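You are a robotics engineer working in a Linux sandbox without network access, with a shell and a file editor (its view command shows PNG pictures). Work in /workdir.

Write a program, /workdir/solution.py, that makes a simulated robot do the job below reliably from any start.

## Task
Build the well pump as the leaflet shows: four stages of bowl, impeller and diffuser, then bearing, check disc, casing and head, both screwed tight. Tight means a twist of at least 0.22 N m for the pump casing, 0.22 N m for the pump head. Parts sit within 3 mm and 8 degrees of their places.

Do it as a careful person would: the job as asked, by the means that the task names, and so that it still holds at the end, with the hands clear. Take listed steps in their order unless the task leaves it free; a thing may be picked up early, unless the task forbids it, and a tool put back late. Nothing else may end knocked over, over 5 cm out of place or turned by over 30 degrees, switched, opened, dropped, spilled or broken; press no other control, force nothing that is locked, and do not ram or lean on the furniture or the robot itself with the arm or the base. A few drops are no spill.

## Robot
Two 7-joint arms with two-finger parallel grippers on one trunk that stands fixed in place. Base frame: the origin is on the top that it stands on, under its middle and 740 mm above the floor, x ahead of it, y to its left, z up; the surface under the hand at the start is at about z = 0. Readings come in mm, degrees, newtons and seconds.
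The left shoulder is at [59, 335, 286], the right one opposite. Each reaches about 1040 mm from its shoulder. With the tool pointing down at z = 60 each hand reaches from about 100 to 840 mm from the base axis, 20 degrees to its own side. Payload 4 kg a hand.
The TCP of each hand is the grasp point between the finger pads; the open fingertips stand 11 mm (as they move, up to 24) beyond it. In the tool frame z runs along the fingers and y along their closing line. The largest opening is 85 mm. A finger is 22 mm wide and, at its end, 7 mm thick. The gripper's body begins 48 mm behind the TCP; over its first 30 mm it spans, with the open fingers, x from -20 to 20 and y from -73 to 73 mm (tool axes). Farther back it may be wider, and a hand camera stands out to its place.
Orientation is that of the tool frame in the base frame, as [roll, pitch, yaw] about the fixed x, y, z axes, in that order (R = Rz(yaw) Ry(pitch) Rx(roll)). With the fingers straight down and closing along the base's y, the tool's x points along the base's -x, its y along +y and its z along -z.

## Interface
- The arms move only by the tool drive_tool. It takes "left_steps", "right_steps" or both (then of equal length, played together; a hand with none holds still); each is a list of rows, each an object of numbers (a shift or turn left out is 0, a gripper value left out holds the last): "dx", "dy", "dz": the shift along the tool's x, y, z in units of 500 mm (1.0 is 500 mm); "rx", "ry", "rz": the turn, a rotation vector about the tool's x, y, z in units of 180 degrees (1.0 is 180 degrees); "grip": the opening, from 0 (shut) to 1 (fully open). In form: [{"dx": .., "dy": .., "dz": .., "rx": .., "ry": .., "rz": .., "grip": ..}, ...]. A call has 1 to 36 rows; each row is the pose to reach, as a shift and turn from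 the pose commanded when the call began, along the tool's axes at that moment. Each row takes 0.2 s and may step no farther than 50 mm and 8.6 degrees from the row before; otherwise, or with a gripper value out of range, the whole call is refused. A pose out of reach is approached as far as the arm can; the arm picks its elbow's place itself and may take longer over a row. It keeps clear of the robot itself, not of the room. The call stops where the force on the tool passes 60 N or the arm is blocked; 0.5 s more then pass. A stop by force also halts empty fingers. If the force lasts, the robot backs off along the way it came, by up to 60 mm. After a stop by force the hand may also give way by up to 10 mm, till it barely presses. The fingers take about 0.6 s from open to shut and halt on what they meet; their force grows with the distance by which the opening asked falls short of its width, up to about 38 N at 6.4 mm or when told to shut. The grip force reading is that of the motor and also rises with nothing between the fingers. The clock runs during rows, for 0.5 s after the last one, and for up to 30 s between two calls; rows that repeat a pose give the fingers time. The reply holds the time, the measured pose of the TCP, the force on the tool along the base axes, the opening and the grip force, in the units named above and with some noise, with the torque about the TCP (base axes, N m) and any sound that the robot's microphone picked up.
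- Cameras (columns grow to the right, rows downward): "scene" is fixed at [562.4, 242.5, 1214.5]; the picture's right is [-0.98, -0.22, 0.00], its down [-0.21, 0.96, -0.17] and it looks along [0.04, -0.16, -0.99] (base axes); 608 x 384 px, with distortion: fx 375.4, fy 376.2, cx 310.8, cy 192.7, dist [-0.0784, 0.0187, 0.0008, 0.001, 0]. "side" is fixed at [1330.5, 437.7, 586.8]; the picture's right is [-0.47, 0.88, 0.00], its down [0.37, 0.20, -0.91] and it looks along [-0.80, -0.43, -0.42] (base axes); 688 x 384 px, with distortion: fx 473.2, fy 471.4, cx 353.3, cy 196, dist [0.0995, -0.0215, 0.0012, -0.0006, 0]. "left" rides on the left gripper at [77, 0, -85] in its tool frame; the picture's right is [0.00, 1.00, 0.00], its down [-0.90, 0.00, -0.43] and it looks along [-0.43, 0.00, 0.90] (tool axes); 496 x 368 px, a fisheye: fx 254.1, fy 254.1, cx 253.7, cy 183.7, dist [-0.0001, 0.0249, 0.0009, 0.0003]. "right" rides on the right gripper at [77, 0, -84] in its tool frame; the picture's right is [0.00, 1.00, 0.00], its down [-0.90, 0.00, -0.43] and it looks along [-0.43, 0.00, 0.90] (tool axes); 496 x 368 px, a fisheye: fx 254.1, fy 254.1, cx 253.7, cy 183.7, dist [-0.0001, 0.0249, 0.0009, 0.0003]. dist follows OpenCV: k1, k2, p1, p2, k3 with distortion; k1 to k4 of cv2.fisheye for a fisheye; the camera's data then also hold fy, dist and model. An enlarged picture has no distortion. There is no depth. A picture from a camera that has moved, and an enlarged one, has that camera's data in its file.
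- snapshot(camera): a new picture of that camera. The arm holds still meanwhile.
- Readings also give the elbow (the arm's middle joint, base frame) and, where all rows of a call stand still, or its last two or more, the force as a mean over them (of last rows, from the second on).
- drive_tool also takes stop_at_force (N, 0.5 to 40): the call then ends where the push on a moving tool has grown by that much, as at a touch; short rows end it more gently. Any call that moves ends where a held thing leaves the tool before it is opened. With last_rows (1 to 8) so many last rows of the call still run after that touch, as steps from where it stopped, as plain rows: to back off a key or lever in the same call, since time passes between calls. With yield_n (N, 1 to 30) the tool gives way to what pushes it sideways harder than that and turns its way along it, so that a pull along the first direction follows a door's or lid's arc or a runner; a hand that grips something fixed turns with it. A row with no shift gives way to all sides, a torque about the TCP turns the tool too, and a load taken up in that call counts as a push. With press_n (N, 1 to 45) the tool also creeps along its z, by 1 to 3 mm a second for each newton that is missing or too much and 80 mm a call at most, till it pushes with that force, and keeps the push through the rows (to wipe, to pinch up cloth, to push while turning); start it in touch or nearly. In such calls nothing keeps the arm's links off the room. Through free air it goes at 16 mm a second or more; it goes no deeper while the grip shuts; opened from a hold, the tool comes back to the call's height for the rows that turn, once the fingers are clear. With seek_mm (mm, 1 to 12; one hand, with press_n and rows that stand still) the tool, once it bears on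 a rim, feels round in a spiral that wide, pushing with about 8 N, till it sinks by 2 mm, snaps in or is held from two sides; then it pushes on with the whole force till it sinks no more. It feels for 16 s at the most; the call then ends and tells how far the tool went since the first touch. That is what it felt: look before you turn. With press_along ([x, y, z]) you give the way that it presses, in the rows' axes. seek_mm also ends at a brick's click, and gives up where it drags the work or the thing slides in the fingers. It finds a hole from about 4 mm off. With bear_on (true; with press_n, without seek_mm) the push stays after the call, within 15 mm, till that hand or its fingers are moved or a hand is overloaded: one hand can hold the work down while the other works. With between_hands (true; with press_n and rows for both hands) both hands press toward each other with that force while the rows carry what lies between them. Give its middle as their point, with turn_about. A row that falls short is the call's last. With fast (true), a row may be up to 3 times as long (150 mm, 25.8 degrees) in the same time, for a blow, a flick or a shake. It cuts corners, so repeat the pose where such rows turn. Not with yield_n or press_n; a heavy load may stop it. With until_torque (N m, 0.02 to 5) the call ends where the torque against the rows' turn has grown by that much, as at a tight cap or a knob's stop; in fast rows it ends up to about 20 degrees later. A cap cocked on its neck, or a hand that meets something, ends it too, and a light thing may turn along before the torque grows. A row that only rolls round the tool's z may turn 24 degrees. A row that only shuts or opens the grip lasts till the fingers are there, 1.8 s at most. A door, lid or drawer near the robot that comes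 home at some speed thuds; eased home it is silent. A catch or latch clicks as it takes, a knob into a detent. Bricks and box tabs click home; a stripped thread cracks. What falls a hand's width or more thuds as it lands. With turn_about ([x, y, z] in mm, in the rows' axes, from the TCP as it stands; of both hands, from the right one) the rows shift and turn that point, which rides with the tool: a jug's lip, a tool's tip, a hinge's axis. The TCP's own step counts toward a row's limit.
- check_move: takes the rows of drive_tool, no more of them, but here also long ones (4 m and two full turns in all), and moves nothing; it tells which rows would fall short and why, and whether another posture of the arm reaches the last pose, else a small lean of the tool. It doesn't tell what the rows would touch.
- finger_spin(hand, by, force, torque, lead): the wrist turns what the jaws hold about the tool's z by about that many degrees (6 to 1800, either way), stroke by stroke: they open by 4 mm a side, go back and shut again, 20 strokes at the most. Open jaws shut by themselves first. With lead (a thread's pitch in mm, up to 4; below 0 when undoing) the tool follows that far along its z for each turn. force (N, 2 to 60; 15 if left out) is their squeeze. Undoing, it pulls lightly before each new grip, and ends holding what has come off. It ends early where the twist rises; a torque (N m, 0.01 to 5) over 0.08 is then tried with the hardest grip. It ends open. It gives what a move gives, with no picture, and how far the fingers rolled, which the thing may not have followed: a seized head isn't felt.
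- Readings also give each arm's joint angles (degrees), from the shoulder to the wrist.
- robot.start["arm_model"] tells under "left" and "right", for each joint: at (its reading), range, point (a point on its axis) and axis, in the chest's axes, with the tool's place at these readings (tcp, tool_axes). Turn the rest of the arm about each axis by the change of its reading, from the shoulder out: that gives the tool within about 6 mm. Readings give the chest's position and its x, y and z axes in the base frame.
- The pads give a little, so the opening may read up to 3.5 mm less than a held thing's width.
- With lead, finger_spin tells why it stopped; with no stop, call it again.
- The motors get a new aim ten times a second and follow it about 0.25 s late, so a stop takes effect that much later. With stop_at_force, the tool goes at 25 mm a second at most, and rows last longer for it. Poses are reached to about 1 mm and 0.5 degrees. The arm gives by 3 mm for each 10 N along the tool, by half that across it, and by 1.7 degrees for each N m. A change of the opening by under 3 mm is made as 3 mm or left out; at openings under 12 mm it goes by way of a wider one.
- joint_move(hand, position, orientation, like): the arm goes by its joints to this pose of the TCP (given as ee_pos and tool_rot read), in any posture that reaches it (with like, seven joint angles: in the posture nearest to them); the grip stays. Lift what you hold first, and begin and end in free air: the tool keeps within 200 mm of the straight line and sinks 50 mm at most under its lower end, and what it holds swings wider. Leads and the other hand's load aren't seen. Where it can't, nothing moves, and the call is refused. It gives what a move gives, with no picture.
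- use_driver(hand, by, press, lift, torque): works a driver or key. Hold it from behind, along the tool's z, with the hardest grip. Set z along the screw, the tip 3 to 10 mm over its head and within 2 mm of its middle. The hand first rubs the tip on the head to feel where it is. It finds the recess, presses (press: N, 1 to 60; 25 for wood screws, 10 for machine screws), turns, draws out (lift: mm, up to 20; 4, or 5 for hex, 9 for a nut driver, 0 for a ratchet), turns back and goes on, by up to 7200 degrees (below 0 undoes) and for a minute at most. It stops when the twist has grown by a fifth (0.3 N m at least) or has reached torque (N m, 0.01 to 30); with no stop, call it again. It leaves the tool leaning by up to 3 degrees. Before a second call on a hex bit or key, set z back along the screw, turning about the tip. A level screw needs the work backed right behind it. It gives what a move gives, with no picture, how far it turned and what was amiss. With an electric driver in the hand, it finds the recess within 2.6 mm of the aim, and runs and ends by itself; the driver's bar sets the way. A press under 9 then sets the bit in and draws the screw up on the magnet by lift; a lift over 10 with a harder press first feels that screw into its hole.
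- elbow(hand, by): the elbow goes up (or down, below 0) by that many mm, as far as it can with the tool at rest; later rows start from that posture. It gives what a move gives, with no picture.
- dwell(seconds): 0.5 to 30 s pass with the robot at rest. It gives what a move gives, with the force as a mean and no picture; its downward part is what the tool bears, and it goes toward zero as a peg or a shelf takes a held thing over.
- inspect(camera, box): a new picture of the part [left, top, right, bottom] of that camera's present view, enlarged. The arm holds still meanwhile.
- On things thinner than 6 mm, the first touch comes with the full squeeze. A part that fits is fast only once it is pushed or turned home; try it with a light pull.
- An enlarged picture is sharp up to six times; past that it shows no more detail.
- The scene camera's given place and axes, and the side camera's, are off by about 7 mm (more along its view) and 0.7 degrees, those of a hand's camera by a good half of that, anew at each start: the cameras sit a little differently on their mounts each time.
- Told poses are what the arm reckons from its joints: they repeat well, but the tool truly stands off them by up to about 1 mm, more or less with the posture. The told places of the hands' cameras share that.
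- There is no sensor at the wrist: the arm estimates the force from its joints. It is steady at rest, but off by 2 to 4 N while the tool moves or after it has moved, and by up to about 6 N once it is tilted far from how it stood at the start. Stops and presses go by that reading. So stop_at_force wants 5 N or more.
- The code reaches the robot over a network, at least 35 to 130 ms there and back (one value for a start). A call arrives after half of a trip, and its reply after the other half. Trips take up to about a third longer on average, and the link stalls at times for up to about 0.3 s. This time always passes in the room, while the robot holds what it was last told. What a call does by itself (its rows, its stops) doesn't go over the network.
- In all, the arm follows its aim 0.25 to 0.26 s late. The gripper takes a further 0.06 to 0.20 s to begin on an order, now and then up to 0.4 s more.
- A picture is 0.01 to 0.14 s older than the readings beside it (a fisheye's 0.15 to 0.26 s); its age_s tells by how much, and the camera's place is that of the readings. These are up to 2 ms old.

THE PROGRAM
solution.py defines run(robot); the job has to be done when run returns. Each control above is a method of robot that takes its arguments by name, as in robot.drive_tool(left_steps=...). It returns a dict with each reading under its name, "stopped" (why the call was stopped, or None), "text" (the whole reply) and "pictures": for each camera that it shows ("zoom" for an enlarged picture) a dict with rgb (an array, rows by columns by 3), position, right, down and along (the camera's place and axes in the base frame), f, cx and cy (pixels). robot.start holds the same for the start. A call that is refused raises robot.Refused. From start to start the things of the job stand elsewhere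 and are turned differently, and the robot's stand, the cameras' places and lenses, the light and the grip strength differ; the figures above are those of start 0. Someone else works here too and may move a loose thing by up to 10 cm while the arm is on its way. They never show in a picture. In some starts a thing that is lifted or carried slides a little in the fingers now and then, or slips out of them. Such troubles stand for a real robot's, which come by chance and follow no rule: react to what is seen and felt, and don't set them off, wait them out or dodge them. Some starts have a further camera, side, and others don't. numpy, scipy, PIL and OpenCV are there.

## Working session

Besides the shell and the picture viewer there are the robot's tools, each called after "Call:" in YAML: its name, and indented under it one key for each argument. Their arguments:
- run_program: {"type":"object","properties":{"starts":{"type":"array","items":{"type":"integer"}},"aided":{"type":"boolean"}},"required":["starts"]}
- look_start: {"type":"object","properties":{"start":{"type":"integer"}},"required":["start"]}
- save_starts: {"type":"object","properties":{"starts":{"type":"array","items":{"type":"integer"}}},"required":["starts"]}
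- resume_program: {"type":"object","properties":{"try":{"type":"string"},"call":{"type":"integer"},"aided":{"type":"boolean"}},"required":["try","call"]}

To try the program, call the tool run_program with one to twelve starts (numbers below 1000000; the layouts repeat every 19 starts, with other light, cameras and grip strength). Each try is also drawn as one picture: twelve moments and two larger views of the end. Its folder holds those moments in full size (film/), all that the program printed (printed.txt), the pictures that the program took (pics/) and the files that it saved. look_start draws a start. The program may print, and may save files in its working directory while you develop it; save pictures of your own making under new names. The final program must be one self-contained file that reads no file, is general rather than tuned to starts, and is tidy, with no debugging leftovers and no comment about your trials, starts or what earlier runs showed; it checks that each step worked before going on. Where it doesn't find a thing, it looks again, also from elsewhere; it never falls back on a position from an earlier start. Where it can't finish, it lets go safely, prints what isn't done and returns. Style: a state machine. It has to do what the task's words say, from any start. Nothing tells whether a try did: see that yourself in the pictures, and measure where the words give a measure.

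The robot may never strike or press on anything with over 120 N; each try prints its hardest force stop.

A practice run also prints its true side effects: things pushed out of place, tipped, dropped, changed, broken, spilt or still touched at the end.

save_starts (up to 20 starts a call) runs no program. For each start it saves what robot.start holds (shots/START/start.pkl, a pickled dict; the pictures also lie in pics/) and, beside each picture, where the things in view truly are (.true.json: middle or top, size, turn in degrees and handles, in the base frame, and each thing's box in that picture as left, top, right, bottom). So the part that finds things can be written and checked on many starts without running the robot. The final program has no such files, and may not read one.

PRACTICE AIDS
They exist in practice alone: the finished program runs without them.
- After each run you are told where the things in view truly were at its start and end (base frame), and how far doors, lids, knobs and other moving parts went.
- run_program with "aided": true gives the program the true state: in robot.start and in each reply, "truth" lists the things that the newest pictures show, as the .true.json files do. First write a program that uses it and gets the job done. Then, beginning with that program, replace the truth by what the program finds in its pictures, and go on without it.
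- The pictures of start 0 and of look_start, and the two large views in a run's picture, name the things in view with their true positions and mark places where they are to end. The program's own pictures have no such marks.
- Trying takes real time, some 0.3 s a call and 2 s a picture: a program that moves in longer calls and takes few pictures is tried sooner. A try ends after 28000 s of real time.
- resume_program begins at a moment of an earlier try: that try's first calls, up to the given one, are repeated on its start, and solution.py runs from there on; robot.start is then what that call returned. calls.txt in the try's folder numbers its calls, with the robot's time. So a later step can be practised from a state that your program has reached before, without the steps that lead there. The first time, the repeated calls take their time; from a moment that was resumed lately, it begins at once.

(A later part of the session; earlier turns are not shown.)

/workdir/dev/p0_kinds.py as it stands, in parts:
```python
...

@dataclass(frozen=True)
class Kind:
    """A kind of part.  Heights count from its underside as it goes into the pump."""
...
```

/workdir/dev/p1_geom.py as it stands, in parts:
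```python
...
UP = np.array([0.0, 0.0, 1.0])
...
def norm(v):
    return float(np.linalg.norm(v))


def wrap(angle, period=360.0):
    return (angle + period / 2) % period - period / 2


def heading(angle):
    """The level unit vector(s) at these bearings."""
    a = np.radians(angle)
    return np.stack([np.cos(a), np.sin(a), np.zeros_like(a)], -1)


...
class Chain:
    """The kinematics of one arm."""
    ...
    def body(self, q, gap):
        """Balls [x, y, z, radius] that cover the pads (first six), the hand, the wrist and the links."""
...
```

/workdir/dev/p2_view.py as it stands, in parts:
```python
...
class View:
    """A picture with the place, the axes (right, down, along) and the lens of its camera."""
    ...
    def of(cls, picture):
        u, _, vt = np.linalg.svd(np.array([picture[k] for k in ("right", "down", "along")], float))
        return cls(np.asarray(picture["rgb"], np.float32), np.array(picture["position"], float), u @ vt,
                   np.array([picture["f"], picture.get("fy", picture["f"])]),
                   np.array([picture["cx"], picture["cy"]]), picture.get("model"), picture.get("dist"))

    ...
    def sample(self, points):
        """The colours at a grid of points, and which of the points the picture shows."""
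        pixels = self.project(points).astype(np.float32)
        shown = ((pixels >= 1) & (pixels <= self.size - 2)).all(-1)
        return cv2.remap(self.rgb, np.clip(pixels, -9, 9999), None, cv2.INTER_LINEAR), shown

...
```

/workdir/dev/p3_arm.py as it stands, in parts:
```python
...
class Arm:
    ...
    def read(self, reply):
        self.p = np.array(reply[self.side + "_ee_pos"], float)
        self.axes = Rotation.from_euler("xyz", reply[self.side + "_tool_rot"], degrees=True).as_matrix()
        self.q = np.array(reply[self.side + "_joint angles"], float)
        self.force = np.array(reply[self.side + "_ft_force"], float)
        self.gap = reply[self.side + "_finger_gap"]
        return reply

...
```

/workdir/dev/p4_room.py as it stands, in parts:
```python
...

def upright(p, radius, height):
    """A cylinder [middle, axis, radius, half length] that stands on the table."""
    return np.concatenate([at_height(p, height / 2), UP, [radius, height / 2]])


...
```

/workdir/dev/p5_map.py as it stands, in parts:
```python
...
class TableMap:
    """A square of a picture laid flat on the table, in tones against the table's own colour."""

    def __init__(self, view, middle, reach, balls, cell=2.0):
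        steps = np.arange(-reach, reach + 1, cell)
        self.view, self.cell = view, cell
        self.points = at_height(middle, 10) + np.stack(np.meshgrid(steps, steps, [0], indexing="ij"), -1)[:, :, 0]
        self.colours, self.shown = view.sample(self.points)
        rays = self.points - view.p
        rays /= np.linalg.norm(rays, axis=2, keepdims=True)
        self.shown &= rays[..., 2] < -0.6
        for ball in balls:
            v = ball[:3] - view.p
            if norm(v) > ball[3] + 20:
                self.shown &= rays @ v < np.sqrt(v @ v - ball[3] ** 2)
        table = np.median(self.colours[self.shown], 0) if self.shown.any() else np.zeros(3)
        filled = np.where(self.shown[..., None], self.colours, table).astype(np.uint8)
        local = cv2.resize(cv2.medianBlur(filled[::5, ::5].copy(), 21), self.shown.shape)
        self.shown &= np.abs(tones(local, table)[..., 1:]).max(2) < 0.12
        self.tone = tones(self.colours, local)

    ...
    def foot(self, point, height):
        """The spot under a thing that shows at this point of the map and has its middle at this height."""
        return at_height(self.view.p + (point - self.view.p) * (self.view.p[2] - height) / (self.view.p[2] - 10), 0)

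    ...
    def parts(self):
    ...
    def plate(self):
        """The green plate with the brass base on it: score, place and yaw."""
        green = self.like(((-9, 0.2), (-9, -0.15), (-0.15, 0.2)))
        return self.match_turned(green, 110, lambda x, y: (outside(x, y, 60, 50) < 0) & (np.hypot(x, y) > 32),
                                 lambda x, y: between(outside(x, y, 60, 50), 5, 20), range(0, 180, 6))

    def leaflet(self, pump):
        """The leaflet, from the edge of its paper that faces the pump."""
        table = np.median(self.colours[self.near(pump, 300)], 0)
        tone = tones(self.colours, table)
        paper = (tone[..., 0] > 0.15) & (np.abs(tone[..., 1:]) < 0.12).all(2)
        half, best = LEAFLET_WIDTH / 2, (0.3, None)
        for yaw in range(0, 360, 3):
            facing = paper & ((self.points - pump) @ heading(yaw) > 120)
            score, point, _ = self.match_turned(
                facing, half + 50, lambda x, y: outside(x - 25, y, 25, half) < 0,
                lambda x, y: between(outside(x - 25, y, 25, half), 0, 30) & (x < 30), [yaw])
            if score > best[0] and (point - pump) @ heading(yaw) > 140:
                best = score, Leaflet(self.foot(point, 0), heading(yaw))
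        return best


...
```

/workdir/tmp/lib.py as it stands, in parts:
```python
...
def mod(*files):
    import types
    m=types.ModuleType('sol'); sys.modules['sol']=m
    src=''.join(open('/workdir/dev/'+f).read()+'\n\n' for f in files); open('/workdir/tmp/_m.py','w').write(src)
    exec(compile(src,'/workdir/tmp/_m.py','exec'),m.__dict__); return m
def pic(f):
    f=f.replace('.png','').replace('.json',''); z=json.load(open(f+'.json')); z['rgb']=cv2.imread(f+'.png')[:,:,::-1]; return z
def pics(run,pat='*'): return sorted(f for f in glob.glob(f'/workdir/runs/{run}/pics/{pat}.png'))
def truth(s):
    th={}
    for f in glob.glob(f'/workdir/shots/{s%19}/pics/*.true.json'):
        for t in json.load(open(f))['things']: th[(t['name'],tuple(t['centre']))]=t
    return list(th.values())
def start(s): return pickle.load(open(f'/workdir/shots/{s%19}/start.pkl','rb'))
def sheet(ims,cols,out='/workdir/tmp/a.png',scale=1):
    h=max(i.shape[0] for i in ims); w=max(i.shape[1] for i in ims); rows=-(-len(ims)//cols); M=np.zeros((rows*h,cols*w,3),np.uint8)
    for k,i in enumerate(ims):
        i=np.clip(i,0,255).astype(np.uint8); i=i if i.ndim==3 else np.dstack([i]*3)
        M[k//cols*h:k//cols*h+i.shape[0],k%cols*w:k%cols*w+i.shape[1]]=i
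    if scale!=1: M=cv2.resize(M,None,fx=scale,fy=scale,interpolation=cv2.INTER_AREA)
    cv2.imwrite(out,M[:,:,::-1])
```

```bash
cd /workdir; python3 - <<'E'
s=open('dev/p5_map.py').read()
s=s.replace("def __init__(self, view, middle, reach, balls, cell=2.0):","def __init__(self, view, middle, reach, balls, leaflet=None, cell=2.0):")
s=s.replace("""        table = np.median(self.colours[self.shown], 0) if""","""        for height in np.arange(0, min(view.p[2], 260), 40) if leaflet else ():
            self.shown &= leaflet.distance(view.p + rays * ((height - view.p[2]) / rays[..., 2:])) > 8
        table = np.median(self.colours[self.shown], 0) if""")
s=s.replace('''    def leaflet(self, pump):
        """The leaflet, from the edge of its paper that faces the pump."""''','''    def leaflet(self, pump, plate_yaw):
        """The leaflet, from the edge of its paper that faces the pump; the wall is square to the plate."""''')
s=s.replace("Leaflet(self.foot(point, 0), heading(yaw))","Leaflet(self.foot(point, 0), heading(yaw), heading(yaw + wrap(plate_yaw - yaw, 90)))")
open('dev/p5_map.py','w').write(s)
s=open('dev/p4_room.py').read()
a=s.index('@dataclass\nclass Leaflet'); b=s.index('def upright')
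s=s[:a]+'''LEAFLET_WIDTH, LEAFLET_HEIGHT, LEAFLET_LEAN, WALL_BEHIND_LEAFLET = 430.0, 255.0, 34.0, 205.0


@dataclass
class Leaflet:
    """The middle of the leaflet's lower edge, and the level directions into it and into the wall."""
    foot: np.ndarray
    back: np.ndarray
    wall: np.ndarray

    def distance(self, points):
        """How far the points are from the leaflet and from the wall behind it."""
        v = points - self.foot
        depth, across = v @ self.back, np.abs(v @ np.cross(UP, self.back))
        slope = np.radians(LEAFLET_LEAN)
        card = np.max([v[..., 2] * np.sin(slope) - depth * np.cos(slope), across - LEAFLET_WIDTH / 2,
                       v[..., 2] - LEAFLET_HEIGHT, -depth], axis=0)
        return np.minimum(card, WALL_BEHIND_LEAFLET - v @ self.wall)


'''+s[b:]
open('dev/p4_room.py','w').write(s)
E
cd tmp; cat > t13.py <<'E'
from lib import *
import time
S=mod('p1_geom.py','p0_kinds.py','p2_view.py','p4_room.py','p5_map.py')
PARKED=np.array([0,-30,0,122,0,63,0.]); ims=[]; good={}; bad=[]
for s in range(19):
    run=f'017_start{s}' if s<10 else f'018_start{s}'; st=start(s); T=truth(s)
    balls=np.vstack([S.Chain(st,k).body(PARKED,85) for k in('left','right')])
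    v=S.View.of(pic(pics(run,'*scene')[-1]))
    M=S.TableMap(v,[450,0],660,balls,cell=4.); pl=M.plate(); lf=M.leaflet(pl[1],pl[2])[1]
    B=np.vstack([balls,[[*pl[1][:2],z,r] for z,r in((10,50),(45,40),(80,12),(100,12),(120,12),(140,12),(160,12))]])
    fs=[f for f in pics(run,'*zoom')[:6] if pic(f)['position'][2]>900]; mids=[(x,y) for x in(80,420,760) for y in(-330,330)]
    seen=set(); t0=time.time()
    for f in fs+pics(run,'*left')[1:2]+pics(run,'*right')[1:2]:
        v=S.View.of(pic(f)); 
        if v.p[2]>900:
            d=np.linalg.solve(v.axes,[*((v.size/2-v.middle)/v.focal),1]); mid=v.p-d*v.p[2]/d[2]; reach=340
        else: mid=v.p; reach=450
        M=S.TableMap(v,mid,reach,B,lf)
        for p in M.parts():
            c=[(np.linalg.norm(np.array(u['centre'][:2])-p.p[:2]),i) for i,u in enumerate(T) if p.kind.name in u['name']]
            d,i=min(c) if c else (999,0)
            if d<40: seen.add(i); good.setdefault(p.kind.name+(' scene' if v.p[2]>900 else ' hand'),[]).append((p.score,d,abs(S.wrap(p.yaw-T[i]['yaw'],180))))
            else: print(' false',s,f[-12:],p.kind.name,p.p,round(p.score,2)); bad.append(M.view.sample(p.p+np.stack(np.meshgrid(np.arange(100,-100,-1.),np.arange(100,-100,-1.),[10],indexing='ij'),-1)[:,:,0])[0])
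    print(s,len(T),'missed',[(u['name'],u['centre']) for i,u in enumerate(T) if i not in seen],round(time.time()-t0,1))
np.set_printoptions(precision=2)
for k,g in sorted(good.items()): g=np.array(g); print(k,len(g),np.percentile(g[:,0],[0,10,50]),np.percentile(g[:,1],[50,90,100]),np.percentile(g[:,2],[50,90,100]) if 'casing' in k else '')
if bad: sheet(bad[:40],8)
E
python3 t13.py
```

```text
 false 0 006_zoom.png bowl [  29.9 -313.5    0. ] 0.51
 false 0 006_zoom.png diffuser [-6.1  4.9  0. ] 0.58
 false 0 006_zoom.png bearing [ 118.7 -192.7    0. ] 0.52
 false 0 006_zoom.png casing [ 275.  -418.8    0. ] 0.67
 false 0 007_zoom.png bowl [-103.3   43.4    0. ] 0.62
 false 0 007_zoom.png bowl [ 28.9 111.5   0. ] 0.56
 false 0 007_zoom.png bowl [-95.3  99.5   0. ] 0.55
 false 0 007_zoom.png diffuser [73.  -6.7  0. ] 0.7
 false 0 007_zoom.png casing [13.9  3.3  0. ] 0.69
 false 0 008_zoom.png bowl [274.4   6.1   0. ] 0.7
 false 0 008_zoom.png diffuser [ 464.7 -438.5    0. ] 0.64
 false 0 008_zoom.png bearing [ 118.9 -193.5    0. ] 0.5
 false 0 009_zoom.png casing [174.4 513.1   0. ] 0.64
 false 0 010_zoom.png diffuser [ 460.3 -438.7    0. ] 0.76
 false 0 012_left.png bowl [ 42.9 376.9   0. ] 0.71
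 false 0 012_left.png bowl [207.5  55.7   0. ] 0.69
 false 0 012_left.png bowl [414.2 445.1   0. ] 0.62
 false 0 012_left.png bowl [165.3 465.2   0. ] 0.61
 false 0 012_left.png bowl [ 63.  246.4   0. ] 0.59
 false 0 012_left.png bowl [  2.8 527.4   0. ] 0.57
 false 0 012_left.png bowl [113.1 190.2   0. ] 0.5
 false 0 012_left.png diffuser [576.8 -82.7   0. ] 0.75
 false 0 012_left.png diffuser [484.4 -84.7   0. ] 0.72
 false 0 012_left.png casing [ 39.8 140.4   0. ] 0.76
 false 0 13_right.png bowl [  98.5 -191.4    0. ] 0.66
 false 0 13_right.png bowl [  38.3 -151.3    0. ] 0.64
 false 0 13_right.png bowl [  48.3 -301.8    0. ] 0.61
 false 0 13_right.png bowl [  -9.9 -165.3    0. ] 0.54
 false 0 13_right.png bowl [722.7 -81.    0. ] 0.53
 false 0 13_right.png diffuser [ 467.8 -438.3    0. ] 0.73
 false 0 13_right.png diffuser [  86.5 -380.1    0. ] 0.58
 false 0 13_right.png casing [ -22.3 -310.6    0. ] 0.73
0 16 missed [] 2.4
 false 1 006_zoom.png bowl [   9.  -103.8    0. ] 0.68
 false 1 006_zoom.png diffuser [-11.  -13.6   0. ] 0.51
 false 1 006_zoom.png casing [ -88.  -118.6    0. ] 0.56
 false 1 007_zoom.png bowl [180.6 536.7   0. ] 0.68
 false 1 007_zoom.png bowl [322.8 148.2   0. ] 0.55
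 false 1 007_zoom.png diffuser [-85.8 440.6   0. ] 0.7
 false 1 007_zoom.png casing [-86.7 331.7   0. ] 0.67
 false 1 008_zoom.png bowl [ 184.4 -119.7    0. ] 0.68
 false 1 008_zoom.png bowl [ 184.4 -169.7    0. ] 0.61
 false 1 008_zoom.png bowl [ 208.4 -544.3    0. ] 0.51
 false 1 008_zoom.png casing [ 472.  -244.4    0. ] 0.65
 false 1 009_zoom.png casing [342.2 518.8   0. ] 0.44
 false 1 010_zoom.png casing [ 694.5 -138.1    0. ] 0.7
 false 1 011_zoom.png casing [710.7 396.1   0. ] 0.65
 false 1 012_left.png bowl [311.8 541.2   0. ] 0.72
 false 1 012_left.png bowl [113.1 184.    0. ] 0.69
 false 1 012_left.png bowl [ 69.  159.9   0. ] 0.64
 false 1 012_left.png bowl [261.7 547.3   0. ] 0.61
 false 1 012_left.png bowl [ 42.9 465.    0. ] 0.6
 false 1 012_left.png bowl [193.4 456.9   0. ] 0.56
 false 1 012_left.png bowl [169.3  23.4   0. ] 0.5
 false 1 012_left.png casing [ 37.8 526.4   0. ] 0.77
 false 1 13_right.png bowl [ 157.8 -190.5    0. ] 0.73
 false 1 13_right.png bowl [ 175.9 -626.     0. ] 0.67
 false 1 13_right.png diffuser [ -36.9 -317.     0. ] 0.69
 false 1 13_right.png head [ 729.8 -728.4    0. ] 0.53
 false 1 13_right.png casing [ 657.  -148.4    0. ] 0.73
1 16 missed [('pump casing', [496.0, -292.0, 28.0])] 2.3
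 false 2 006_zoom.png bowl [ 214.2 -481.7    0. ] 0.79
 false 2 006_zoom.png bowl [-198.3  -37.1    0. ] 0.67
 false 2 006_zoom.png diffuser [  3.9 -17.1   0. ] 0.57
 false 2 006_zoom.png casing [  40.3 -276.5    0. ] 0.62
 false 2 007_zoom.png bowl [184.3 548.2   0. ] 0.67
 false 2 007_zoom.png bowl [306.5 540.2   0. ] 0.64
 false 2 007_zoom.png bowl [-68.1 119.6   0. ] 0.62
 false 2 007_zoom.png bowl [-68.1 169.7   0. ] 0.58
 false 2 007_zoom.png bowl [ -4. 420.   0.] 0.55
 false 2 007_zoom.png bowl [-50.  345.9   0. ] 0.55
 false 2 007_zoom.png diffuser [-48.   47.5   0. ] 0.74
 false 2 007_zoom.png diffuser [-148.2  115.6    0. ] 0.53
 false 2 007_zoom.png head [-241.8  642.1    0. ] 0.55
 false 2 007_zoom.png casing [ 38.4 279.2   0. ] 0.71
 false 2 008_zoom.png bowl [ 212.9 -476.9    0. ] 0.64
 false 2 010_zoom.png diffuser [ 761.2 -114.9    0. ] 0.51
 false 2 011_zoom.png bowl [533.   36.3   0. ] 0.7
 false 2 011_zoom.png bowl [523.  126.5   0. ] 0.58
 false 2 011_zoom.png bowl [509.  182.5   0. ] 0.51
 false 2 011_zoom.png casing [747.5 441.5   0. ] 0.49
 false 2 012_left.png bowl [193.6 446.    0. ] 0.7
 false 2 012_left.png bowl [123.4 253.3   0. ] 0.65
 false 2 012_left.png bowl [189.6  32.6   0. ] 0.62
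 false 2 012_left.png casing [ 47.6 519.8   0. ] 0.7
 false 2 13_right.png bowl [ 130.2 -466.5    0. ] 0.66
 false 2 13_right.png bowl [ 164.3 -203.6    0. ] 0.66
 false 2 13_right.png bowl [170.3   1.1   0. ] 0.58
 false 2 13_right.png bowl [208.5 -45.    0. ] 0.58
 false 2 13_right.png bowl [ 168.3 -657.1    0. ] 0.52
 false 2 13_right.png diffuser [ 720.3 -107.2    0. ] 0.61
 false 2 13_right.png diffuser [ 521.6 -189.5    0. ] 0.51
 false 2 13_right.png diffuser [ 569.7 -245.7    0. ] 0.5
 false 2 13_right.png casing [  48.4 -522.1    0. ] 0.8
2 16 missed [] 2.3
 false 3 006_zoom.png bowl [-140.9 -606.8    0. ] 0.7
 false 3 006_zoom.png bowl [-76.8 -82.1   0. ] 0.67
 false 3 006_zoom.png impeller [-166.4  -27.     0. ] 0.77
 false 3 006_zoom.png impeller [-218.2  -39.     0. ] 0.74
 false 3 006_zoom.png diffuser [ 41.4 -22.    0. ] 0.6
 false 3 006_zoom.png head [ 284.2 -324.     0. ] 0.55
 false 3 006_zoom.png casing [  55.  -379.5    0. ] 0.64
 false 3 007_zoom.png bowl [-106.5   39.7    0. ] 0.5
 false 3 007_zoom.png diffuser [39.7  1.6  0. ] 0.75
 false 3 007_zoom.png casing [ 23.8 303.3   0. ] 0.64
 false 3 008_zoom.png bowl [ 186.9 -557.5    0. ] 0.65
 false 3 008_zoom.png diffuser [ 607.5 -169.     0. ] 0.71
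 false 3 008_zoom.png diffuser [ 673.5 -197.     0. ] 0.7
 false 3 008_zoom.png head [ 283.5 -322.8    0. ] 0.55
 false 3 010_zoom.png diffuser [ 607.9 -169.7    0. ] 0.71
 false 3 010_zoom.png diffuser [ 680.  -201.7    0. ] 0.58
 false 3 010_zoom.png head [ 517.  -629.8    0. ] 0.54
 false 3 011_zoom.png casing [692.7 484.5   0. ] 0.48
 false 3 012_left.png bowl [194.4 628.6   0. ] 0.74
 false 3 012_left.png casing [686.3 487.1   0. ] 0.72
 false 3 13_right.png bowl [  44.4 -131.3    0. ] 0.79
 false 3 13_right.png bowl [174.9 -31.    0. ] 0.7
 false 3 13_right.png bowl [ 158.8 -191.5    0. ] 0.66
 false 3 13_right.png bowl [ 295.3 -197.5    0. ] 0.64
 false 3 13_right.png bowl [  42.4 -372.2    0. ] 0.56
 false 3 13_right.png bowl [ 247.1 -556.8    0. ] 0.55
 false 3 13_right.png diffuser [ 592.3 -207.6    0. ] 0.54
 false 3 13_right.png diffuser [ 680.6 -241.7    0. ] 0.54
 false 3 13_right.png casing [  41.2 -529.8    0. ] 0.74
3 16 missed [] 2.4
 false 4 006_zoom.png bowl [ 191.2 -349.4    0. ] 0.69
 false 4 006_zoom.png bowl [109.1  -4.9   0. ] 0.57
 false 4 006_zoom.png bowl [ 167.2 -187.2    0. ] 0.56
 false 4 006_zoom.png diffuser [ 23. -35.   0.] 0.6
 false 4 006_zoom.png diffuser [-53.1  37.1   0. ] 0.55
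 false 4 007_zoom.png bowl [107.2  -3.2   0. ] 0.78
 false 4 007_zoom.png bowl [165.3 563.6   0. ] 0.6
 false 4 007_zoom.png bowl [-167.2  221.1    0. ] 0.57
 false 4 007_zoom.png bowl [-233.3   68.9    0. ] 0.5
 false 4 007_zoom.png impeller [-178.   119.1    0. ] 0.56
 false 4 007_zoom.png diffuser [-67.1  44.9   0. ] 0.56
 false 4 007_zoom.png diffuser [ 25.1 267.2   0. ] 0.5
 false 4 007_zoom.png casing [-10.3 -20.3   0. ] 0.63
 false 4 008_zoom.png bowl [ 185.1 -351.2    0. ] 0.67
 false 4 008_zoom.png bowl [ 231.1 -371.2    0. ] 0.51
 false 4 008_zoom.png diffuser [711.8 -62.8   0. ] 0.55
 false 4 009_zoom.png casing [695.6 534.    0. ] 0.53
 false 4 010_zoom.png diffuser [712.1 -64.5   0. ] 0.55
 false 4 010_zoom.png casing [663.  -86.5   0. ] 0.59
 false 4 011_zoom.png bowl [476.9 119.3   0. ] 0.66
 false 4 011_zoom.png casing [656.2 -69.3   0. ] 0.5
 false 4 012_left.png bowl [134.3 254.8   0. ] 0.65
 false 4 012_left.png bowl [222.6  74.2   0. ] 0.64
 false 4 012_left.png bowl [ 28.  489.7   0. ] 0.61
 false 4 012_left.png bowl [503.6 140.4   0. ] 0.61
 false 4 012_left.png bowl [238.7 582.    0. ] 0.6
 false 4 012_left.png bowl [136.3 186.6   0. ] 0.57
 false 4 012_left.png bowl [ 224.6 -114.4    0. ] 0.57
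 false 4 012_left.png diffuser [206.6 -20.1   0. ] 0.57
 false 4 012_left.png casing [ 40.8 135.    0. ] 0.75
 false 4 13_right.png bowl [ 207.  -461.5    0. ] 0.84
 false 4 13_right.png bowl [ 235.1 -604.     0. ] 0.72
 false 4 13_right.png bowl [  32.4 -134.3    0. ] 0.69
 false 4 13_right.png bowl [ 116.7 -170.4    0. ] 0.69
 false 4 13_right.png bowl [ 259.2 -122.3    0. ] 0.68
 false 4 13_right.png bowl [ 192.9 -196.5    0. ] 0.6
 false 4 13_right.png bowl [  50.4 -531.7    0. ] 0.59
 false 4 13_right.png bowl [ 190.9 -628.     0. ] 0.57
 false 4 13_right.png bowl [ -31.9 -533.7    0. ] 0.52
 false 4 13_right.png diffuser [213.  -56.1   0. ] 0.74
 false 4 13_right.png diffuser [706.7 -72.1   0. ] 0.55
 false 4 13_right.png head [ 143.3 -241.7    0. ] 0.76
 false 4 13_right.png casing [  98.8 -346.3    0. ] 0.65
4 16 missed [] 2.6
 false 5 006_zoom.png bowl [  36.6 -110.5    0. ] 0.8
 false 5 006_zoom.png diffuser [ 46.6 -14.4   0. ] 0.78
 false 5 006_zoom.png diffuser [   2.5 -378.9    0. ] 0.77
 false 5 006_zoom.png casing [  89.9 -300.9    0. ] 0.6
 false 5 007_zoom.png bowl [190.2 530.8   0. ] 0.61
 false 5 007_zoom.png bowl [-70.1  46.2   0. ] 0.55
 false 5 007_zoom.png casing [48.  14.7  0. ] 0.61
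 false 5 008_zoom.png bowl [ 181.2 -122.8    0. ] 0.75
 false 5 008_zoom.png bowl [ 147.2 -253.     0. ] 0.63
 false 5 008_zoom.png bowl [195.2 -14.7   0. ] 0.51
 false 5 008_zoom.png diffuser [ 629.8 -156.9    0. ] 0.54
 false 5 009_zoom.png casing [131.9 306.2   0. ] 0.41
 false 5 010_zoom.png bowl [553.2  20.5   0. ] 0.68
 false 5 010_zoom.png bowl [ 312.9 -552.3    0. ] 0.6
 false 5 010_zoom.png bowl [ 324.9 -494.2    0. ] 0.58
 false 5 010_zoom.png bowl [ 326.9 -444.2    0. ] 0.55
 false 5 010_zoom.png bowl [429.   -7.6   0. ] 0.54
 false 5 010_zoom.png casing [ 714.1 -160.3    0. ] 0.57
 false 5 012_left.png bowl [215.3  39.2   0. ] 0.69
 false 5 012_left.png bowl [307.6 547.    0. ] 0.53
 false 5 012_left.png casing [ 35.7 529.9   0. ] 0.66
 false 5 13_right.png bowl [ 181.6 -632.9    0. ] 0.68
 false 5 13_right.png bowl [175.6 -26.7   0. ] 0.64
 false 5 13_right.png bowl [ 157.5 -191.3    0. ] 0.61
 false 5 13_right.png bowl [ 179.6 -450.2    0. ] 0.53
 false 5 13_right.png bowl [ 161.5 -679.     0. ] 0.52
 false 5 13_right.png diffuser [ -27.1 -331.8    0. ] 0.69
 false 5 13_right.png diffuser [ 526.8 -229.5    0. ] 0.6
5 16 missed [] 2.4
 false 6 006_zoom.png bowl [-217.1 -607.4    0. ] 0.51
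 false 6 006_zoom.png head [ 301.7 -593.1    0. ] 0.73
 false 6 006_zoom.png casing [ 20.6 -17.9   0. ] 0.67
 false 6 007_zoom.png bowl [216.4 479.6   0. ] 0.81
 false 6 007_zoom.png bowl [-86.1  79.    0. ] 0.77
 false 6 007_zoom.png impeller [-142.7   19.     0. ] 0.51
 false 6 007_zoom.png diffuser [50.1 27.   0. ] 0.63
 false 6 007_zoom.png diffuser [-46.  43.   0.] 0.57
 false 6 007_zoom.png diffuser [220.4 581.7   0. ] 0.51
 false 6 007_zoom.png casing [ 80.6 381.4   0. ] 0.67
 false 6 008_zoom.png bowl [ 217.3 -472.3    0. ] 0.79
 false 6 008_zoom.png bowl [ 137.2 -236.     0. ] 0.74
 false 6 008_zoom.png bowl [ 149.2 -147.9    0. ] 0.57
 false 6 008_zoom.png bowl [167.2 -93.8   0. ] 0.51
 false 6 008_zoom.png head [ 637.5 -594.2    0. ] 0.57
 false 6 008_zoom.png head [ 224.4 -163.4    0. ] 0.51
 false 6 009_zoom.png bowl [216.5 478.8   0. ] 0.83
 false 6 009_zoom.png bowl [194.4 342.6   0. ] 0.6
 false 6 009_zoom.png casing [112.2 370.8   0. ] 0.59
 false 6 010_zoom.png bowl [ 322.  -521.1    0. ] 0.61
 false 6 010_zoom.png head [ 379.1 -592.9    0. ] 0.58
 false 6 010_zoom.png head [ 762.5 -592.9    0. ] 0.53
 false 6 011_zoom.png diffuser [778.2  34.1   0. ] 0.74
 false 6 011_zoom.png casing [684.3  28.1   0. ] 0.57
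 false 6 012_left.png bowl [192. 448.   0.] 0.85
 false 6 012_left.png bowl [115.8 175.1   0. ] 0.81
 false 6 012_left.png bowl [748.  -19.6   0. ] 0.76
 false 6 012_left.png bowl [685.7  14.5   0. ] 0.67
 false 6 012_left.png bowl [188.  624.6   0. ] 0.65
 false 6 012_left.png bowl [633.6  36.6   0. ] 0.55
 false 6 012_left.png bowl [212.1 580.5   0. ] 0.5
 false 6 012_left.png diffuser [ 577.4 -109.9    0. ] 0.69
 false 6 012_left.png casing [ 44.2 529.3   0. ] 0.75
 false 6 13_right.png bowl [212.  -61.5   0. ] 0.77
 false 6 13_right.png bowl [ 119.7 -179.9    0. ] 0.62
 false 6 13_right.png bowl [  29.4 -191.9    0. ] 0.61
 false 6 13_right.png bowl [171.9 -29.4   0. ] 0.55
 false 6 13_right.png bowl [ 183.9 -454.8    0. ] 0.51
 false 6 13_right.png bowl [ 248.1 -557.2    0. ] 0.51
 false 6 13_right.png head [ 239.2 -192.7    0. ] 0.62
 false 6 13_right.png casing [  47.9 -138.2    0. ] 0.9
6 16 missed [] 2.6
 false 7 006_zoom.png diffuser [-10.7 -31.2   0. ] 0.54
 false 7 006_zoom.png casing [  24.3 -300.9    0. ] 0.52
 false 7 007_zoom.png bowl [147.3 606.    0. ] 0.58
 false 7 007_zoom.png bowl [-47.  421.7   0. ] 0.56
 false 7 007_zoom.png diffuser [-93.   29.1   0. ] 0.62
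 false 7 007_zoom.png casing [ 30.  295.5   0. ] 0.7
 false 7 008_zoom.png bowl [ 202.  -532.3    0. ] 0.55
 false 7 008_zoom.png bowl [ 206.  -197.8    0. ] 0.53
 false 7 008_zoom.png bearing [ 459.5 -265.6    0. ] 0.53
 false 7 008_zoom.png head [ 617.3 -659.7    0. ] 0.51
 false 7 008_zoom.png casing [ 426.1 -167.5    0. ] 0.66
 false 7 010_zoom.png bowl [506.5 -58.8   0. ] 0.58
 false 7 010_zoom.png bearing [ 459.7 -266.7    0. ] 0.51
 false 7 011_zoom.png bowl [515.   85.1   0. ] 0.56
 false 7 011_zoom.png casing [733.6 458.8   0. ] 0.47
 false 7 012_left.png bowl [141.  189.9   0. ] 0.71
 false 7 012_left.png bowl [133.  260.2   0. ] 0.62
 false 7 012_left.png bowl [209.3 601.4   0. ] 0.6
 false 7 012_left.png bowl [171.1  29.4   0. ] 0.6
 false 7 012_left.png bowl [ 44.7 366.5   0. ] 0.59
 false 7 012_left.png bowl [ 12.6 501.    0. ] 0.52
 false 7 012_left.png casing [ 37.7 132.4   0. ] 0.65
 false 7 13_right.png bowl [ 207.2 -598.8    0. ] 0.7
 false 7 13_right.png bowl [ 110.8 -175.4    0. ] 0.66
 false 7 13_right.png bowl [  24.5 -151.3    0. ] 0.66
 false 7 13_right.png bowl [ 167.  -628.9    0. ] 0.66
 false 7 13_right.png bowl [ 255.3 -121.2    0. ] 0.56
 false 7 13_right.png bowl [201.2  11.3   0. ] 0.55
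 false 7 13_right.png bowl [522.3 -52.9   0. ] 0.5
 false 7 13_right.png diffuser [ 714.9 -111.1    0. ] 0.73
 false 7 13_right.png diffuser [ 434.  -197.4    0. ] 0.69
 false 7 13_right.png diffuser [ -35.7 -323.9    0. ] 0.68
 false 7 13_right.png diffuser [ 520.3 -175.4    0. ] 0.6
 false 7 13_right.png casing [  91.3 -352.9    0. ] 0.68
7 16 missed [] 2.6
 false 8 006_zoom.png bowl [-24.  -54.4   0. ] 0.68
 false 8 006_zoom.png bowl [-212.3 -320.8    0. ] 0.65
 false 8 006_zoom.png bowl [   6.  -204.6    0. ] 0.61
 false 8 006_zoom.png bowl [ 26.1 -92.5   0. ] 0.57
 false 8 006_zoom.png bowl [  20.  -142.6    0. ] 0.54
 false 8 006_zoom.png casing [-170.8 -463.2    0. ] 0.55
< truncated lines 282-388 >
...58
 false 11 007_zoom.png bowl [ 73.4 586.7   0. ] 0.51
 false 11 007_zoom.png diffuser [-36.8  52.    0. ] 0.54
 false 11 007_zoom.png casing [ 50.  277.4   0. ] 0.65
 false 11 008_zoom.png bowl [ 169.4 -422.1    0. ] 0.6
 false 11 008_zoom.png bowl [ 714.1 -606.3    0. ] 0.55
 false 11 008_zoom.png diffuser [ 449.8 -295.9    0. ] 0.54
 false 11 008_zoom.png diffuser [ 349.6 -307.9    0. ] 0.53
 false 11 008_zoom.png casing [ 522.6 -283.5    0. ] 0.67
 false 11 009_zoom.png casing [647.1 487.2   0. ] 0.52
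 false 11 010_zoom.png diffuser [ 465.4 -285.5    0. ] 0.54
 false 11 010_zoom.png diffuser [733.8 -25.1   0. ] 0.54
 false 11 011_zoom.png bowl [641.4 612.5   0. ] 0.64
 false 11 011_zoom.png bowl [495.2 165.9   0. ] 0.56
 false 11 011_zoom.png casing [695.3 517.4   0. ] 0.58
 false 11 012_left.png bowl [720.9 -94.1   0. ] 0.84
 false 11 012_left.png bowl [136.8 180.9   0. ] 0.81
 false 11 012_left.png bowl [628.5 592.3   0. ] 0.67
 false 11 012_left.png bowl [203.1 -29.9   0. ] 0.63
 false 11 012_left.png bowl [646.6 -51.9   0. ] 0.61
 false 11 012_left.png casing [-24.  331.3   0. ] 0.69
 false 11 13_right.png bowl [200.8   3.3   0. ] 0.69
 false 11 13_right.png bowl [ 212.8 -598.8    0. ] 0.68
 false 11 13_right.png bowl [ 206.8 -468.4    0. ] 0.66
 false 11 13_right.png bowl [ 164.6 -201.5    0. ] 0.65
 false 11 13_right.png bowl [  28.2 -135.2    0. ] 0.62
 false 11 13_right.png bowl [ 170.6 -626.9    0. ] 0.6
 false 11 13_right.png diffuser [726.6 -44.9   0. ] 0.78
 false 11 13_right.png casing [677.  -78.1   0. ] 0.65
11 16 missed [] 2.5
 false 12 006_zoom.png bowl [  19.7 -107.     0. ] 0.75
 false 12 006_zoom.png diffuser [-24.3 -22.9   0. ] 0.79
 false 12 006_zoom.png casing [  41.2 -284.3    0. ] 0.48
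 false 12 007_zoom.png bowl [192.9 324.2   0. ] 0.8
 false 12 007_zoom.png bowl [-21.4 406.3   0. ] 0.71
 false 12 007_zoom.png bowl [  8.6 111.9   0. ] 0.66
 false 12 007_zoom.png bowl [-147.6   29.8    0. ] 0.62
 false 12 007_zoom.png impeller [-132.7   76.7    0. ] 0.74
 false 12 007_zoom.png impeller [-63.   5.   0.] 0.54
 false 12 007_zoom.png diffuser [-79.5 438.4   0. ] 0.57
 false 12 007_zoom.png casing [-83.8 330.2   0. ] 0.72
 false 12 008_zoom.png bowl [ 188.3 -457.9    0. ] 0.58
 false 12 008_zoom.png casing [401.6 -28.9   0. ] 0.5
 false 12 009_zoom.png bowl [195.7 324.5   0. ] 0.77
 false 12 010_zoom.png diffuser [764.6 -41.    0. ] 0.72
 false 12 010_zoom.png casing [719.9 -64.1   0. ] 0.57
 false 12 011_zoom.png casing [741.5 487.8   0. ] 0.49
 false 12 012_left.png bowl [197.3 315.1   0. ] 0.73
 false 12 012_left.png bowl [691.1 -70.3   0. ] 0.61
 false 12 012_left.png bowl [179.3 632.2   0. ] 0.58
 false 12 012_left.png bowl [185.3 459.6   0. ] 0.54
 false 12 012_left.png casing [ 97.2 321.4   0. ] 0.66
 false 12 13_right.png bowl [ 147.8 -193.5    0. ] 0.69
 false 12 13_right.png bowl [545.2 105.5   0. ] 0.53
 false 12 13_right.png diffuser [450.8 -14.9   0. ] 0.74
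 false 12 13_right.png diffuser [ -38.9 -311.9    0. ] 0.69
 false 12 13_right.png head [ 159.7 -269.8    0. ] 0.52
 false 12 13_right.png casing [674.3 -66.7   0. ] 0.7
12 16 missed [] 2.4
 false 13 006_zoom.png bowl [ -4.1 -98.7   0. ] 0.66
 false 13 006_zoom.png diffuser [-18.1 -34.7   0. ] 0.64
 false 13 006_zoom.png head [-116.7 -418.9    0. ] 0.62
 false 13 006_zoom.png casing [  15.5 -313.2    0. ] 0.66
 false 13 007_zoom.png bowl [-38.9 375.    0. ] 0.68
 false 13 007_zoom.png bowl [ -6.8 186.8   0. ] 0.67
 false 13 007_zoom.png bowl [193.4 493.1   0. ] 0.6
 false 13 007_zoom.png bowl [37.2 88.7  0. ] 0.55
 false 13 007_zoom.png diffuser [ -8.8 112.7   0. ] 0.6
 false 13 007_zoom.png casing [ 16.8 326.    0. ] 0.58
 false 13 008_zoom.png bowl [ 300.1 -438.1    0. ] 0.71
 false 13 008_zoom.png bowl [ 186.  -163.8    0. ] 0.65
 false 13 008_zoom.png bowl [414.2 -21.6   0. ] 0.64
 false 13 008_zoom.png bowl [179.9 -45.6   0. ] 0.56
 false 13 008_zoom.png bowl [ 212.  -444.1    0. ] 0.54
 false 13 009_zoom.png bowl [202.2 495.1   0. ] 0.75
 false 13 009_zoom.png bowl [194.2 274.8   0. ] 0.65
 false 13 010_zoom.png bowl [542.8 -20.3   0. ] 0.62
 false 13 010_zoom.png bowl [ 514.7 -178.4    0. ] 0.53
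 false 13 010_zoom.png casing [ 715.  -105.4    0. ] 0.73
 false 13 011_zoom.png bowl [535.9  98.1   0. ] 0.61
 false 13 011_zoom.png bowl [553.9 298.3   0. ] 0.6
 false 13 011_zoom.png bowl [549.9 244.3   0. ] 0.55
 false 13 011_zoom.png casing [516.6 183.2   0. ] 0.52
 false 13 012_left.png bowl [310.6 547.5   0. ] 0.77
 false 13 012_left.png bowl [184.2 467.2   0. ] 0.61
 false 13 012_left.png bowl [ 99.9 150.1   0. ] 0.52
 false 13 012_left.png bowl [ 19.6 128.    0. ] 0.52
 false 13 012_left.png casing [ 98.1 336.4   0. ] 0.73
 false 13 13_right.png bowl [538.4  96.4   0. ] 0.77
 false 13 13_right.png bowl [ 161.1 -672.3    0. ] 0.57
 false 13 13_right.png bowl [  22.6 -228.8    0. ] 0.56
 false 13 13_right.png bowl [209.3 -48.1   0. ] 0.55
 false 13 13_right.png bowl [ 189.2 -616.1    0. ] 0.54
 false 13 13_right.png bowl [ 189.2 -453.5    0. ] 0.53
 false 13 13_right.png bowl [418.  -32.1   0. ] 0.52
 false 13 13_right.png bowl [267.5 -38.1   0. ] 0.52
 false 13 13_right.png bowl [  10.6 -122.4    0. ] 0.5
 false 13 13_right.png diffuser [ 719.1 -108.3    0. ] 0.68
 false 13 13_right.png casing [ 103.  -361.8    0. ] 0.67
13 16 missed [] 2.5
 false 14 006_zoom.png bowl [-64.3 -61.4   0. ] 0.62
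 false 14 006_zoom.png bowl [-130.4 -105.5    0. ] 0.57
 false 14 006_zoom.png bowl [  49.8 -111.5    0. ] 0.52
 false 14 006_zoom.png diffuser [  27.8 -373.8    0. ] 0.59
 false 14 006_zoom.png diffuser [ 71.9 -21.4   0. ] 0.53
 false 14 006_zoom.png casing [ 109.5 -297.6    0. ] 0.58
 false 14 007_zoom.png bowl [64.7 82.8  0. ] 0.69
 false 14 007_zoom.png bowl [-111.5  100.8    0. ] 0.64
 false 14 007_zoom.png bowl [228.9 497.2   0. ] 0.59
 false 14 007_zoom.png bowl [-61.4 236.9   0. ] 0.57
 false 14 007_zoom.png impeller [-115.9   16.6    0. ] 0.69
 false 14 007_zoom.png head [287.1 598.9   0. ] 0.52
 false 14 007_zoom.png casing [ 78.8 342.4   0. ] 0.63
 false 14 008_zoom.png diffuser [ 630.1 -294.9    0. ] 0.58
 false 14 009_zoom.png bowl [339.6 552.8   0. ] 0.68
 false 14 010_zoom.png bowl [ 486.  -187.1    0. ] 0.68
 false 14 010_zoom.png casing [745.3 -40.4   0. ] 0.66
 false 14 012_left.png bowl [115.4 183.2   0. ] 0.69
 false 14 012_left.png bowl [312.  538.4   0. ] 0.66
 false 14 012_left.png bowl [711.4 -57.6   0. ] 0.64
 false 14 012_left.png bowl [261.9 538.4   0. ] 0.6
 false 14 012_left.png bowl [193.6 452.1   0. ] 0.55
 false 14 012_left.png bowl [ 43.1 502.3   0. ] 0.55
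 false 14 012_left.png bowl [259.9 -81.7   0. ] 0.5
 false 14 012_left.png casing [107.2 329.6   0. ] 0.68
 false 14 13_right.png bowl [ 196.8 -465.1    0. ] 0.77
 false 14 13_right.png bowl [255.  -97.8   0. ] 0.71
 false 14 13_right.png bowl [  22.2 -204.2    0. ] 0.67
 false 14 13_right.png bowl [ 166.7 -212.2    0. ] 0.65
 false 14 13_right.png bowl [ 194.8 -633.7    0. ] 0.64
 false 14 13_right.png bowl [ 164.7 -673.8    0. ] 0.59
 false 14 13_right.png bowl [  86.5 -188.1    0. ] 0.58
 false 14 13_right.png diffuser [732.7 -39.6   0. ] 0.6
 false 14 13_right.png casing [  48.8 -140.3    0. ] 0.78
14 16 missed [] 2.5
 false 15 006_zoom.png bowl [ 199.5 -456.     0. ] 0.59
 false 15 007_zoom.png bowl [254.3 428.1   0. ] 0.6
 false 15 007_zoom.png bowl [176.2 496.2   0. ] 0.6
 false 15 007_zoom.png bowl [-194.3  362.     0. ] 0.58
 false 15 007_zoom.png bowl [ 22.  560.3   0. ] 0.54
 false 15 007_zoom.png bowl [204.2 438.1   0. ] 0.5
 false 15 007_zoom.png impeller [-120.5    3.6    0. ] 0.53
 false 15 008_zoom.png bowl [ 196.7 -464.6    0. ] 0.75
 false 15 009_zoom.png bowl [173.5 496.2   0. ] 0.65
 false 15 009_zoom.png bowl [253.6 430.1   0. ] 0.58
 false 15 009_zoom.png casing [677.5 106.2   0. ] 0.79
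 false 15 010_zoom.png head [ 481.1 -527.2    0. ] 0.59
 false 15 011_zoom.png diffuser [737.4 114.3   0. ] 0.6
 false 15 011_zoom.png casing [692.3  95.1   0. ] 0.59
 false 15 012_left.png bowl [201.8 451.6   0. ] 0.5
 false 15 012_left.png diffuser [300.1  34.2   0. ] 0.64
 false 15 012_left.png casing [ 13.1 165.9   0. ] 0.73
 false 15 13_right.png bowl [ 187.1 -466.2    0. ] 0.82
 false 15 13_right.png bowl [  80.7 -534.4    0. ] 0.52
 false 15 13_right.png bowl [351.7 -16.6   0. ] 0.51
 false 15 13_right.png bowl [ 153.  -217.3    0. ] 0.51
 false 15 13_right.png diffuser [ -23.6 -331.7    0. ] 0.61
15 16 missed [] 2.3
 false 16 006_zoom.png bowl [  49.9 -319.8    0. ] 0.51
 false 16 006_zoom.png diffuser [55.9 -5.4  0. ] 0.56
 false 16 006_zoom.png diffuser [ 118.  -371.9    0. ] 0.55
 false 16 006_zoom.png head [-165.1  -21.3    0. ] 0.67
 false 16 006_zoom.png casing [ 223.3 -388.5    0. ] 0.76
 false 16 007_zoom.png bowl [-222.9   98.9    0. ] 0.89
 false 16 007_zoom.png bowl [ 41.4 100.9   0. ] 0.75
 false 16 007_zoom.png bowl [-50.7 521.5   0. ] 0.54
 false 16 007_zoom.png diffuser [-226.9  221.1    0. ] 0.61
 false 16 007_zoom.png casing [43.6 25.2  0. ] 0.71
 false 16 008_zoom.png bowl [385.7   3.1   0. ] 0.57
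 false 16 008_zoom.png diffuser [ 513.9 -407.4    0. ] 0.6
 false 16 008_zoom.png diffuser [ 111.3 -371.4    0. ] 0.5
 false 16 008_zoom.png casing [ 220.7 -384.1    0. ] 0.73
 false 16 009_zoom.png bowl [539.6 492.1   0. ] 0.66
 false 16 009_zoom.png casing [415.3 431.5   0. ] 0.55
 false 16 010_zoom.png diffuser [ 508.9 -407.6    0. ] 0.77
 false 16 010_zoom.png casing [1038.9 -378.4    0. ] 0.49
 false 16 011_zoom.png casing [507.3 432.4   0. ] 0.5
 false 16 012_left.png bowl [ 44.2 359.6   0. ] 0.76
 false 16 012_left.png bowl [415.5 435.9   0. ] 0.62
 false 16 012_left.png bowl [403.5 730.9   0. ] 0.58
 false 16 13_right.png bowl [  60.7 -310.     0. ] 0.65
 false 16 13_right.png bowl [761.1  81.3   0. ] 0.64
 false 16 13_right.png bowl [733.  -57.2   0. ] 0.62
 false 16 13_right.png diffuser [ 508.2 -410.4    0. ] 0.81
 false 16 13_right.png diffuser [ 335.6 -103.3    0. ] 0.65
 false 16 13_right.png diffuser [  86.8 -380.3    0. ] 0.56
 false 16 13_right.png diffuser [ 259.4 -115.4    0. ] 0.52
 false 16 13_right.png casing [ 193.2 -399.2    0. ] 0.75
16 16 missed [] 2.3
 false 17 006_zoom.png bowl [  44.5 -325.     0. ] 0.72
 false 17 006_zoom.png bowl [   0.5 -397.1    0. ] 0.51
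 false 17 006_zoom.png diffuser [  8.5 -18.7   0. ] 0.58
 false 17 006_zoom.png head [-204.9  -23.8    0. ] 0.68
 false 17 006_zoom.png casing [ -82.6 -388.1    0. ] 0.72
 false 17 007_zoom.png bowl [270.8 381.6   0. ] 0.68
 false 17 007_zoom.png bowl [332.9 383.7   0. ] 0.63
 false 17 007_zoom.png bowl [421.  521.8   0. ] 0.53
 false 17 007_zoom.png bowl [76.6 55.3  0. ] 0.5
 false 17 007_zoom.png head [-206.8  148.5    0. ] 0.52
 false 17 007_zoom.png casing [-159.6  426.     0. ] 0.73
 false 17 008_zoom.png bowl [ 142.4 -312.3    0. ] 0.67
 false 17 008_zoom.png bowl [ 705.  -210.1    0. ] 0.57
 false 17 008_zoom.png bowl [254.5  -1.9   0. ] 0.54
 false 17 008_zoom.png diffuser [ 464.7 -428.4    0. ] 0.71
 false 17 008_zoom.png casing [ 223.5 -415.     0. ] 0.6
 false 17 009_zoom.png bowl [328.  381.3   0. ] 0.6
 false 17 009_zoom.png bowl [278.  385.3   0. ] 0.54
 false 17 009_zoom.png head [438.3 126.4   0. ] 0.51
 false 17 009_zoom.png casing [140.  467.1   0. ] 0.56
 false 17 010_zoom.png diffuser [ 462.8 -429.9    0. ] 0.83
 false 17 010_zoom.png casing [ 466.6 -323.6    0. ] 0.62
 false 17 012_left.png bowl [ 46.  355.6   0. ] 0.77
 false 17 012_left.png bowl [298.9 375.7   0. ] 0.64
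 false 17 012_left.png bowl [170.4 373.7   0. ] 0.59
 false 17 012_left.png bowl [401.3 736.9   0. ] 0.53
 false 17 012_left.png bowl [415.3 441.9   0. ] 0.51
 false 17 012_left.png bowl [248.7 371.7   0. ] 0.5
 false 17 012_left.png casing [-13.  352.5   0. ] 0.7
 false 17 13_right.png bowl [725.5 -55.2   0. ] 0.7
 false 17 13_right.png bowl [149.5  61.3   0. ] 0.67
 false 17 13_right.png bowl [  79.2 -310.     0. ] 0.62
 false 17 13_right.png bowl [ 173.6 -219.7    0. ] 0.6
 false 17 13_right.png bowl [ 693.4 -203.7    0. ] 0.57
 false 17 13_right.png bowl [761.6  69.3   0. ] 0.51
 false 17 13_right.png bowl [538.8  89.4   0. ] 0.51
 false 17 13_right.png diffuser [  -7.1 -342.1    0. ] 0.71
 false 17 13_right.png diffuser [ 185.6 -255.8    0. ] 0.51
 false 17 13_right.png diffuser [  33.1 -438.5    0. ] 0.51
 false 17 13_right.png casing [ 241.6 -424.2    0. ] 0.69
17 16 missed [('pump casing', [182.0, -191.0, 28.0])] 2.4
 false 18 006_zoom.png bowl [ 136.5 -276.7    0. ] 0.69
 false 18 006_zoom.png bowl [ 186.6 -573.1    0. ] 0.67
 false 18 006_zoom.png diffuser [  0.3 -94.4   0. ] 0.55
 false 18 007_zoom.png diffuser [-29.9  51.3   0. ] 0.52
 false 18 007_zoom.png diffuser [-21.9 171.4   0. ] 0.52
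 false 18 007_zoom.png casing [29.3 99.   0. ] 0.78
 false 18 008_zoom.png bowl [ 178.2 -133.5    0. ] 0.71
 false 18 008_zoom.png bowl [ 180.2 -231.6    0. ] 0.69
 false 18 008_zoom.png bowl [ 208.2 -560.1    0. ] 0.63
 false 18 009_zoom.png casing [407.6 496.7   0. ] 0.53
 false 18 010_zoom.png bowl [549.3 -28.9   0. ] 0.75
 false 18 010_zoom.png casing [ 708.7 -105.8    0. ] 0.74
 false 18 011_zoom.png bowl [507.2 135.1   0. ] 0.56
 false 18 011_zoom.png bowl [545.3 197.2   0. ] 0.53
 false 18 011_zoom.png casing [718.5 415.6   0. ] 0.6
 false 18 012_left.png bowl [554.3 179.2   0. ] 0.62
 false 18 012_left.png bowl [311.4 548.5   0. ] 0.59
 false 18 012_left.png bowl [191.  462.2   0. ] 0.55
 false 18 012_left.png bowl [189.   30.7   0. ] 0.53
 false 18 012_left.png casing [100.8 339.3   0. ] 0.65
 false 18 13_right.png bowl [ 251.6 -102.7    0. ] 0.66
 false 18 13_right.png bowl [ 173.4 -672.7    0. ] 0.65
 false 18 13_right.png bowl [ 175.4 -429.9    0. ] 0.63
 false 18 13_right.png bowl [  26.9 -164.9    0. ] 0.61
 false 18 13_right.png bowl [165.3 -20.4   0. ] 0.59
 false 18 13_right.png bowl [ 119.2 -498.1    0. ] 0.57
 false 18 13_right.png bowl [ 141.3 -279.3    0. ] 0.55
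 false 18 13_right.png bowl [ 207.5 -634.6    0. ] 0.53
 false 18 13_right.png bowl [ 171.4 -215.1    0. ] 0.53
 false 18 13_right.png diffuser [ 259.7 -375.7    0. ] 0.5
 false 18 13_right.png casing [  49.3 -139.2    0. ] 0.65
18 16 missed [] 2.3
bearing hand 15 [0.66 0.74 0.97] [ 5.19  8.95 15.08] 
bearing scene 34 [0.58 0.62 0.97] [ 9.89 25.58 29.33] 
bowl hand 88 [0.5  0.61 0.75] [ 4.97  9.33 14.8 ] 
bowl scene 133 [0.5  0.72 0.83] [13.07 25.2  32.66] 
casing hand 4 [0.6  0.61 0.66] [17.82 32.55 33.58] [44.  44.7 45. ]
casing scene 25 [0.56 0.61 0.71] [19.33 30.23 37.87] [ 7. 28. 40.]
check disc hand 27 [0.61 0.78 0.88] [ 7.7  19.   24.28] 
check disc scene 36 [0.81 0.86 0.94] [16.3  23.86 29.66] 
diffuser hand 90 [0.58 0.88 0.99] [ 4.55  9.66 30.19] 
diffuser scene 138 [0.52 0.87 0.97] [14.34 24.36 32.06] 
head hand 18 [0.51 0.6  0.87] [ 5.48  9.54 10.  ] 
head scene 27 [0.57 0.66 0.87] [15.07 25.32 30.19] 
impeller hand 99 [0.53 0.85 0.99] [ 6.4  13.19 29.04] 
impeller scene 151 [0.55 0.95 0.99] [12.91 23.88 31.05] 
```

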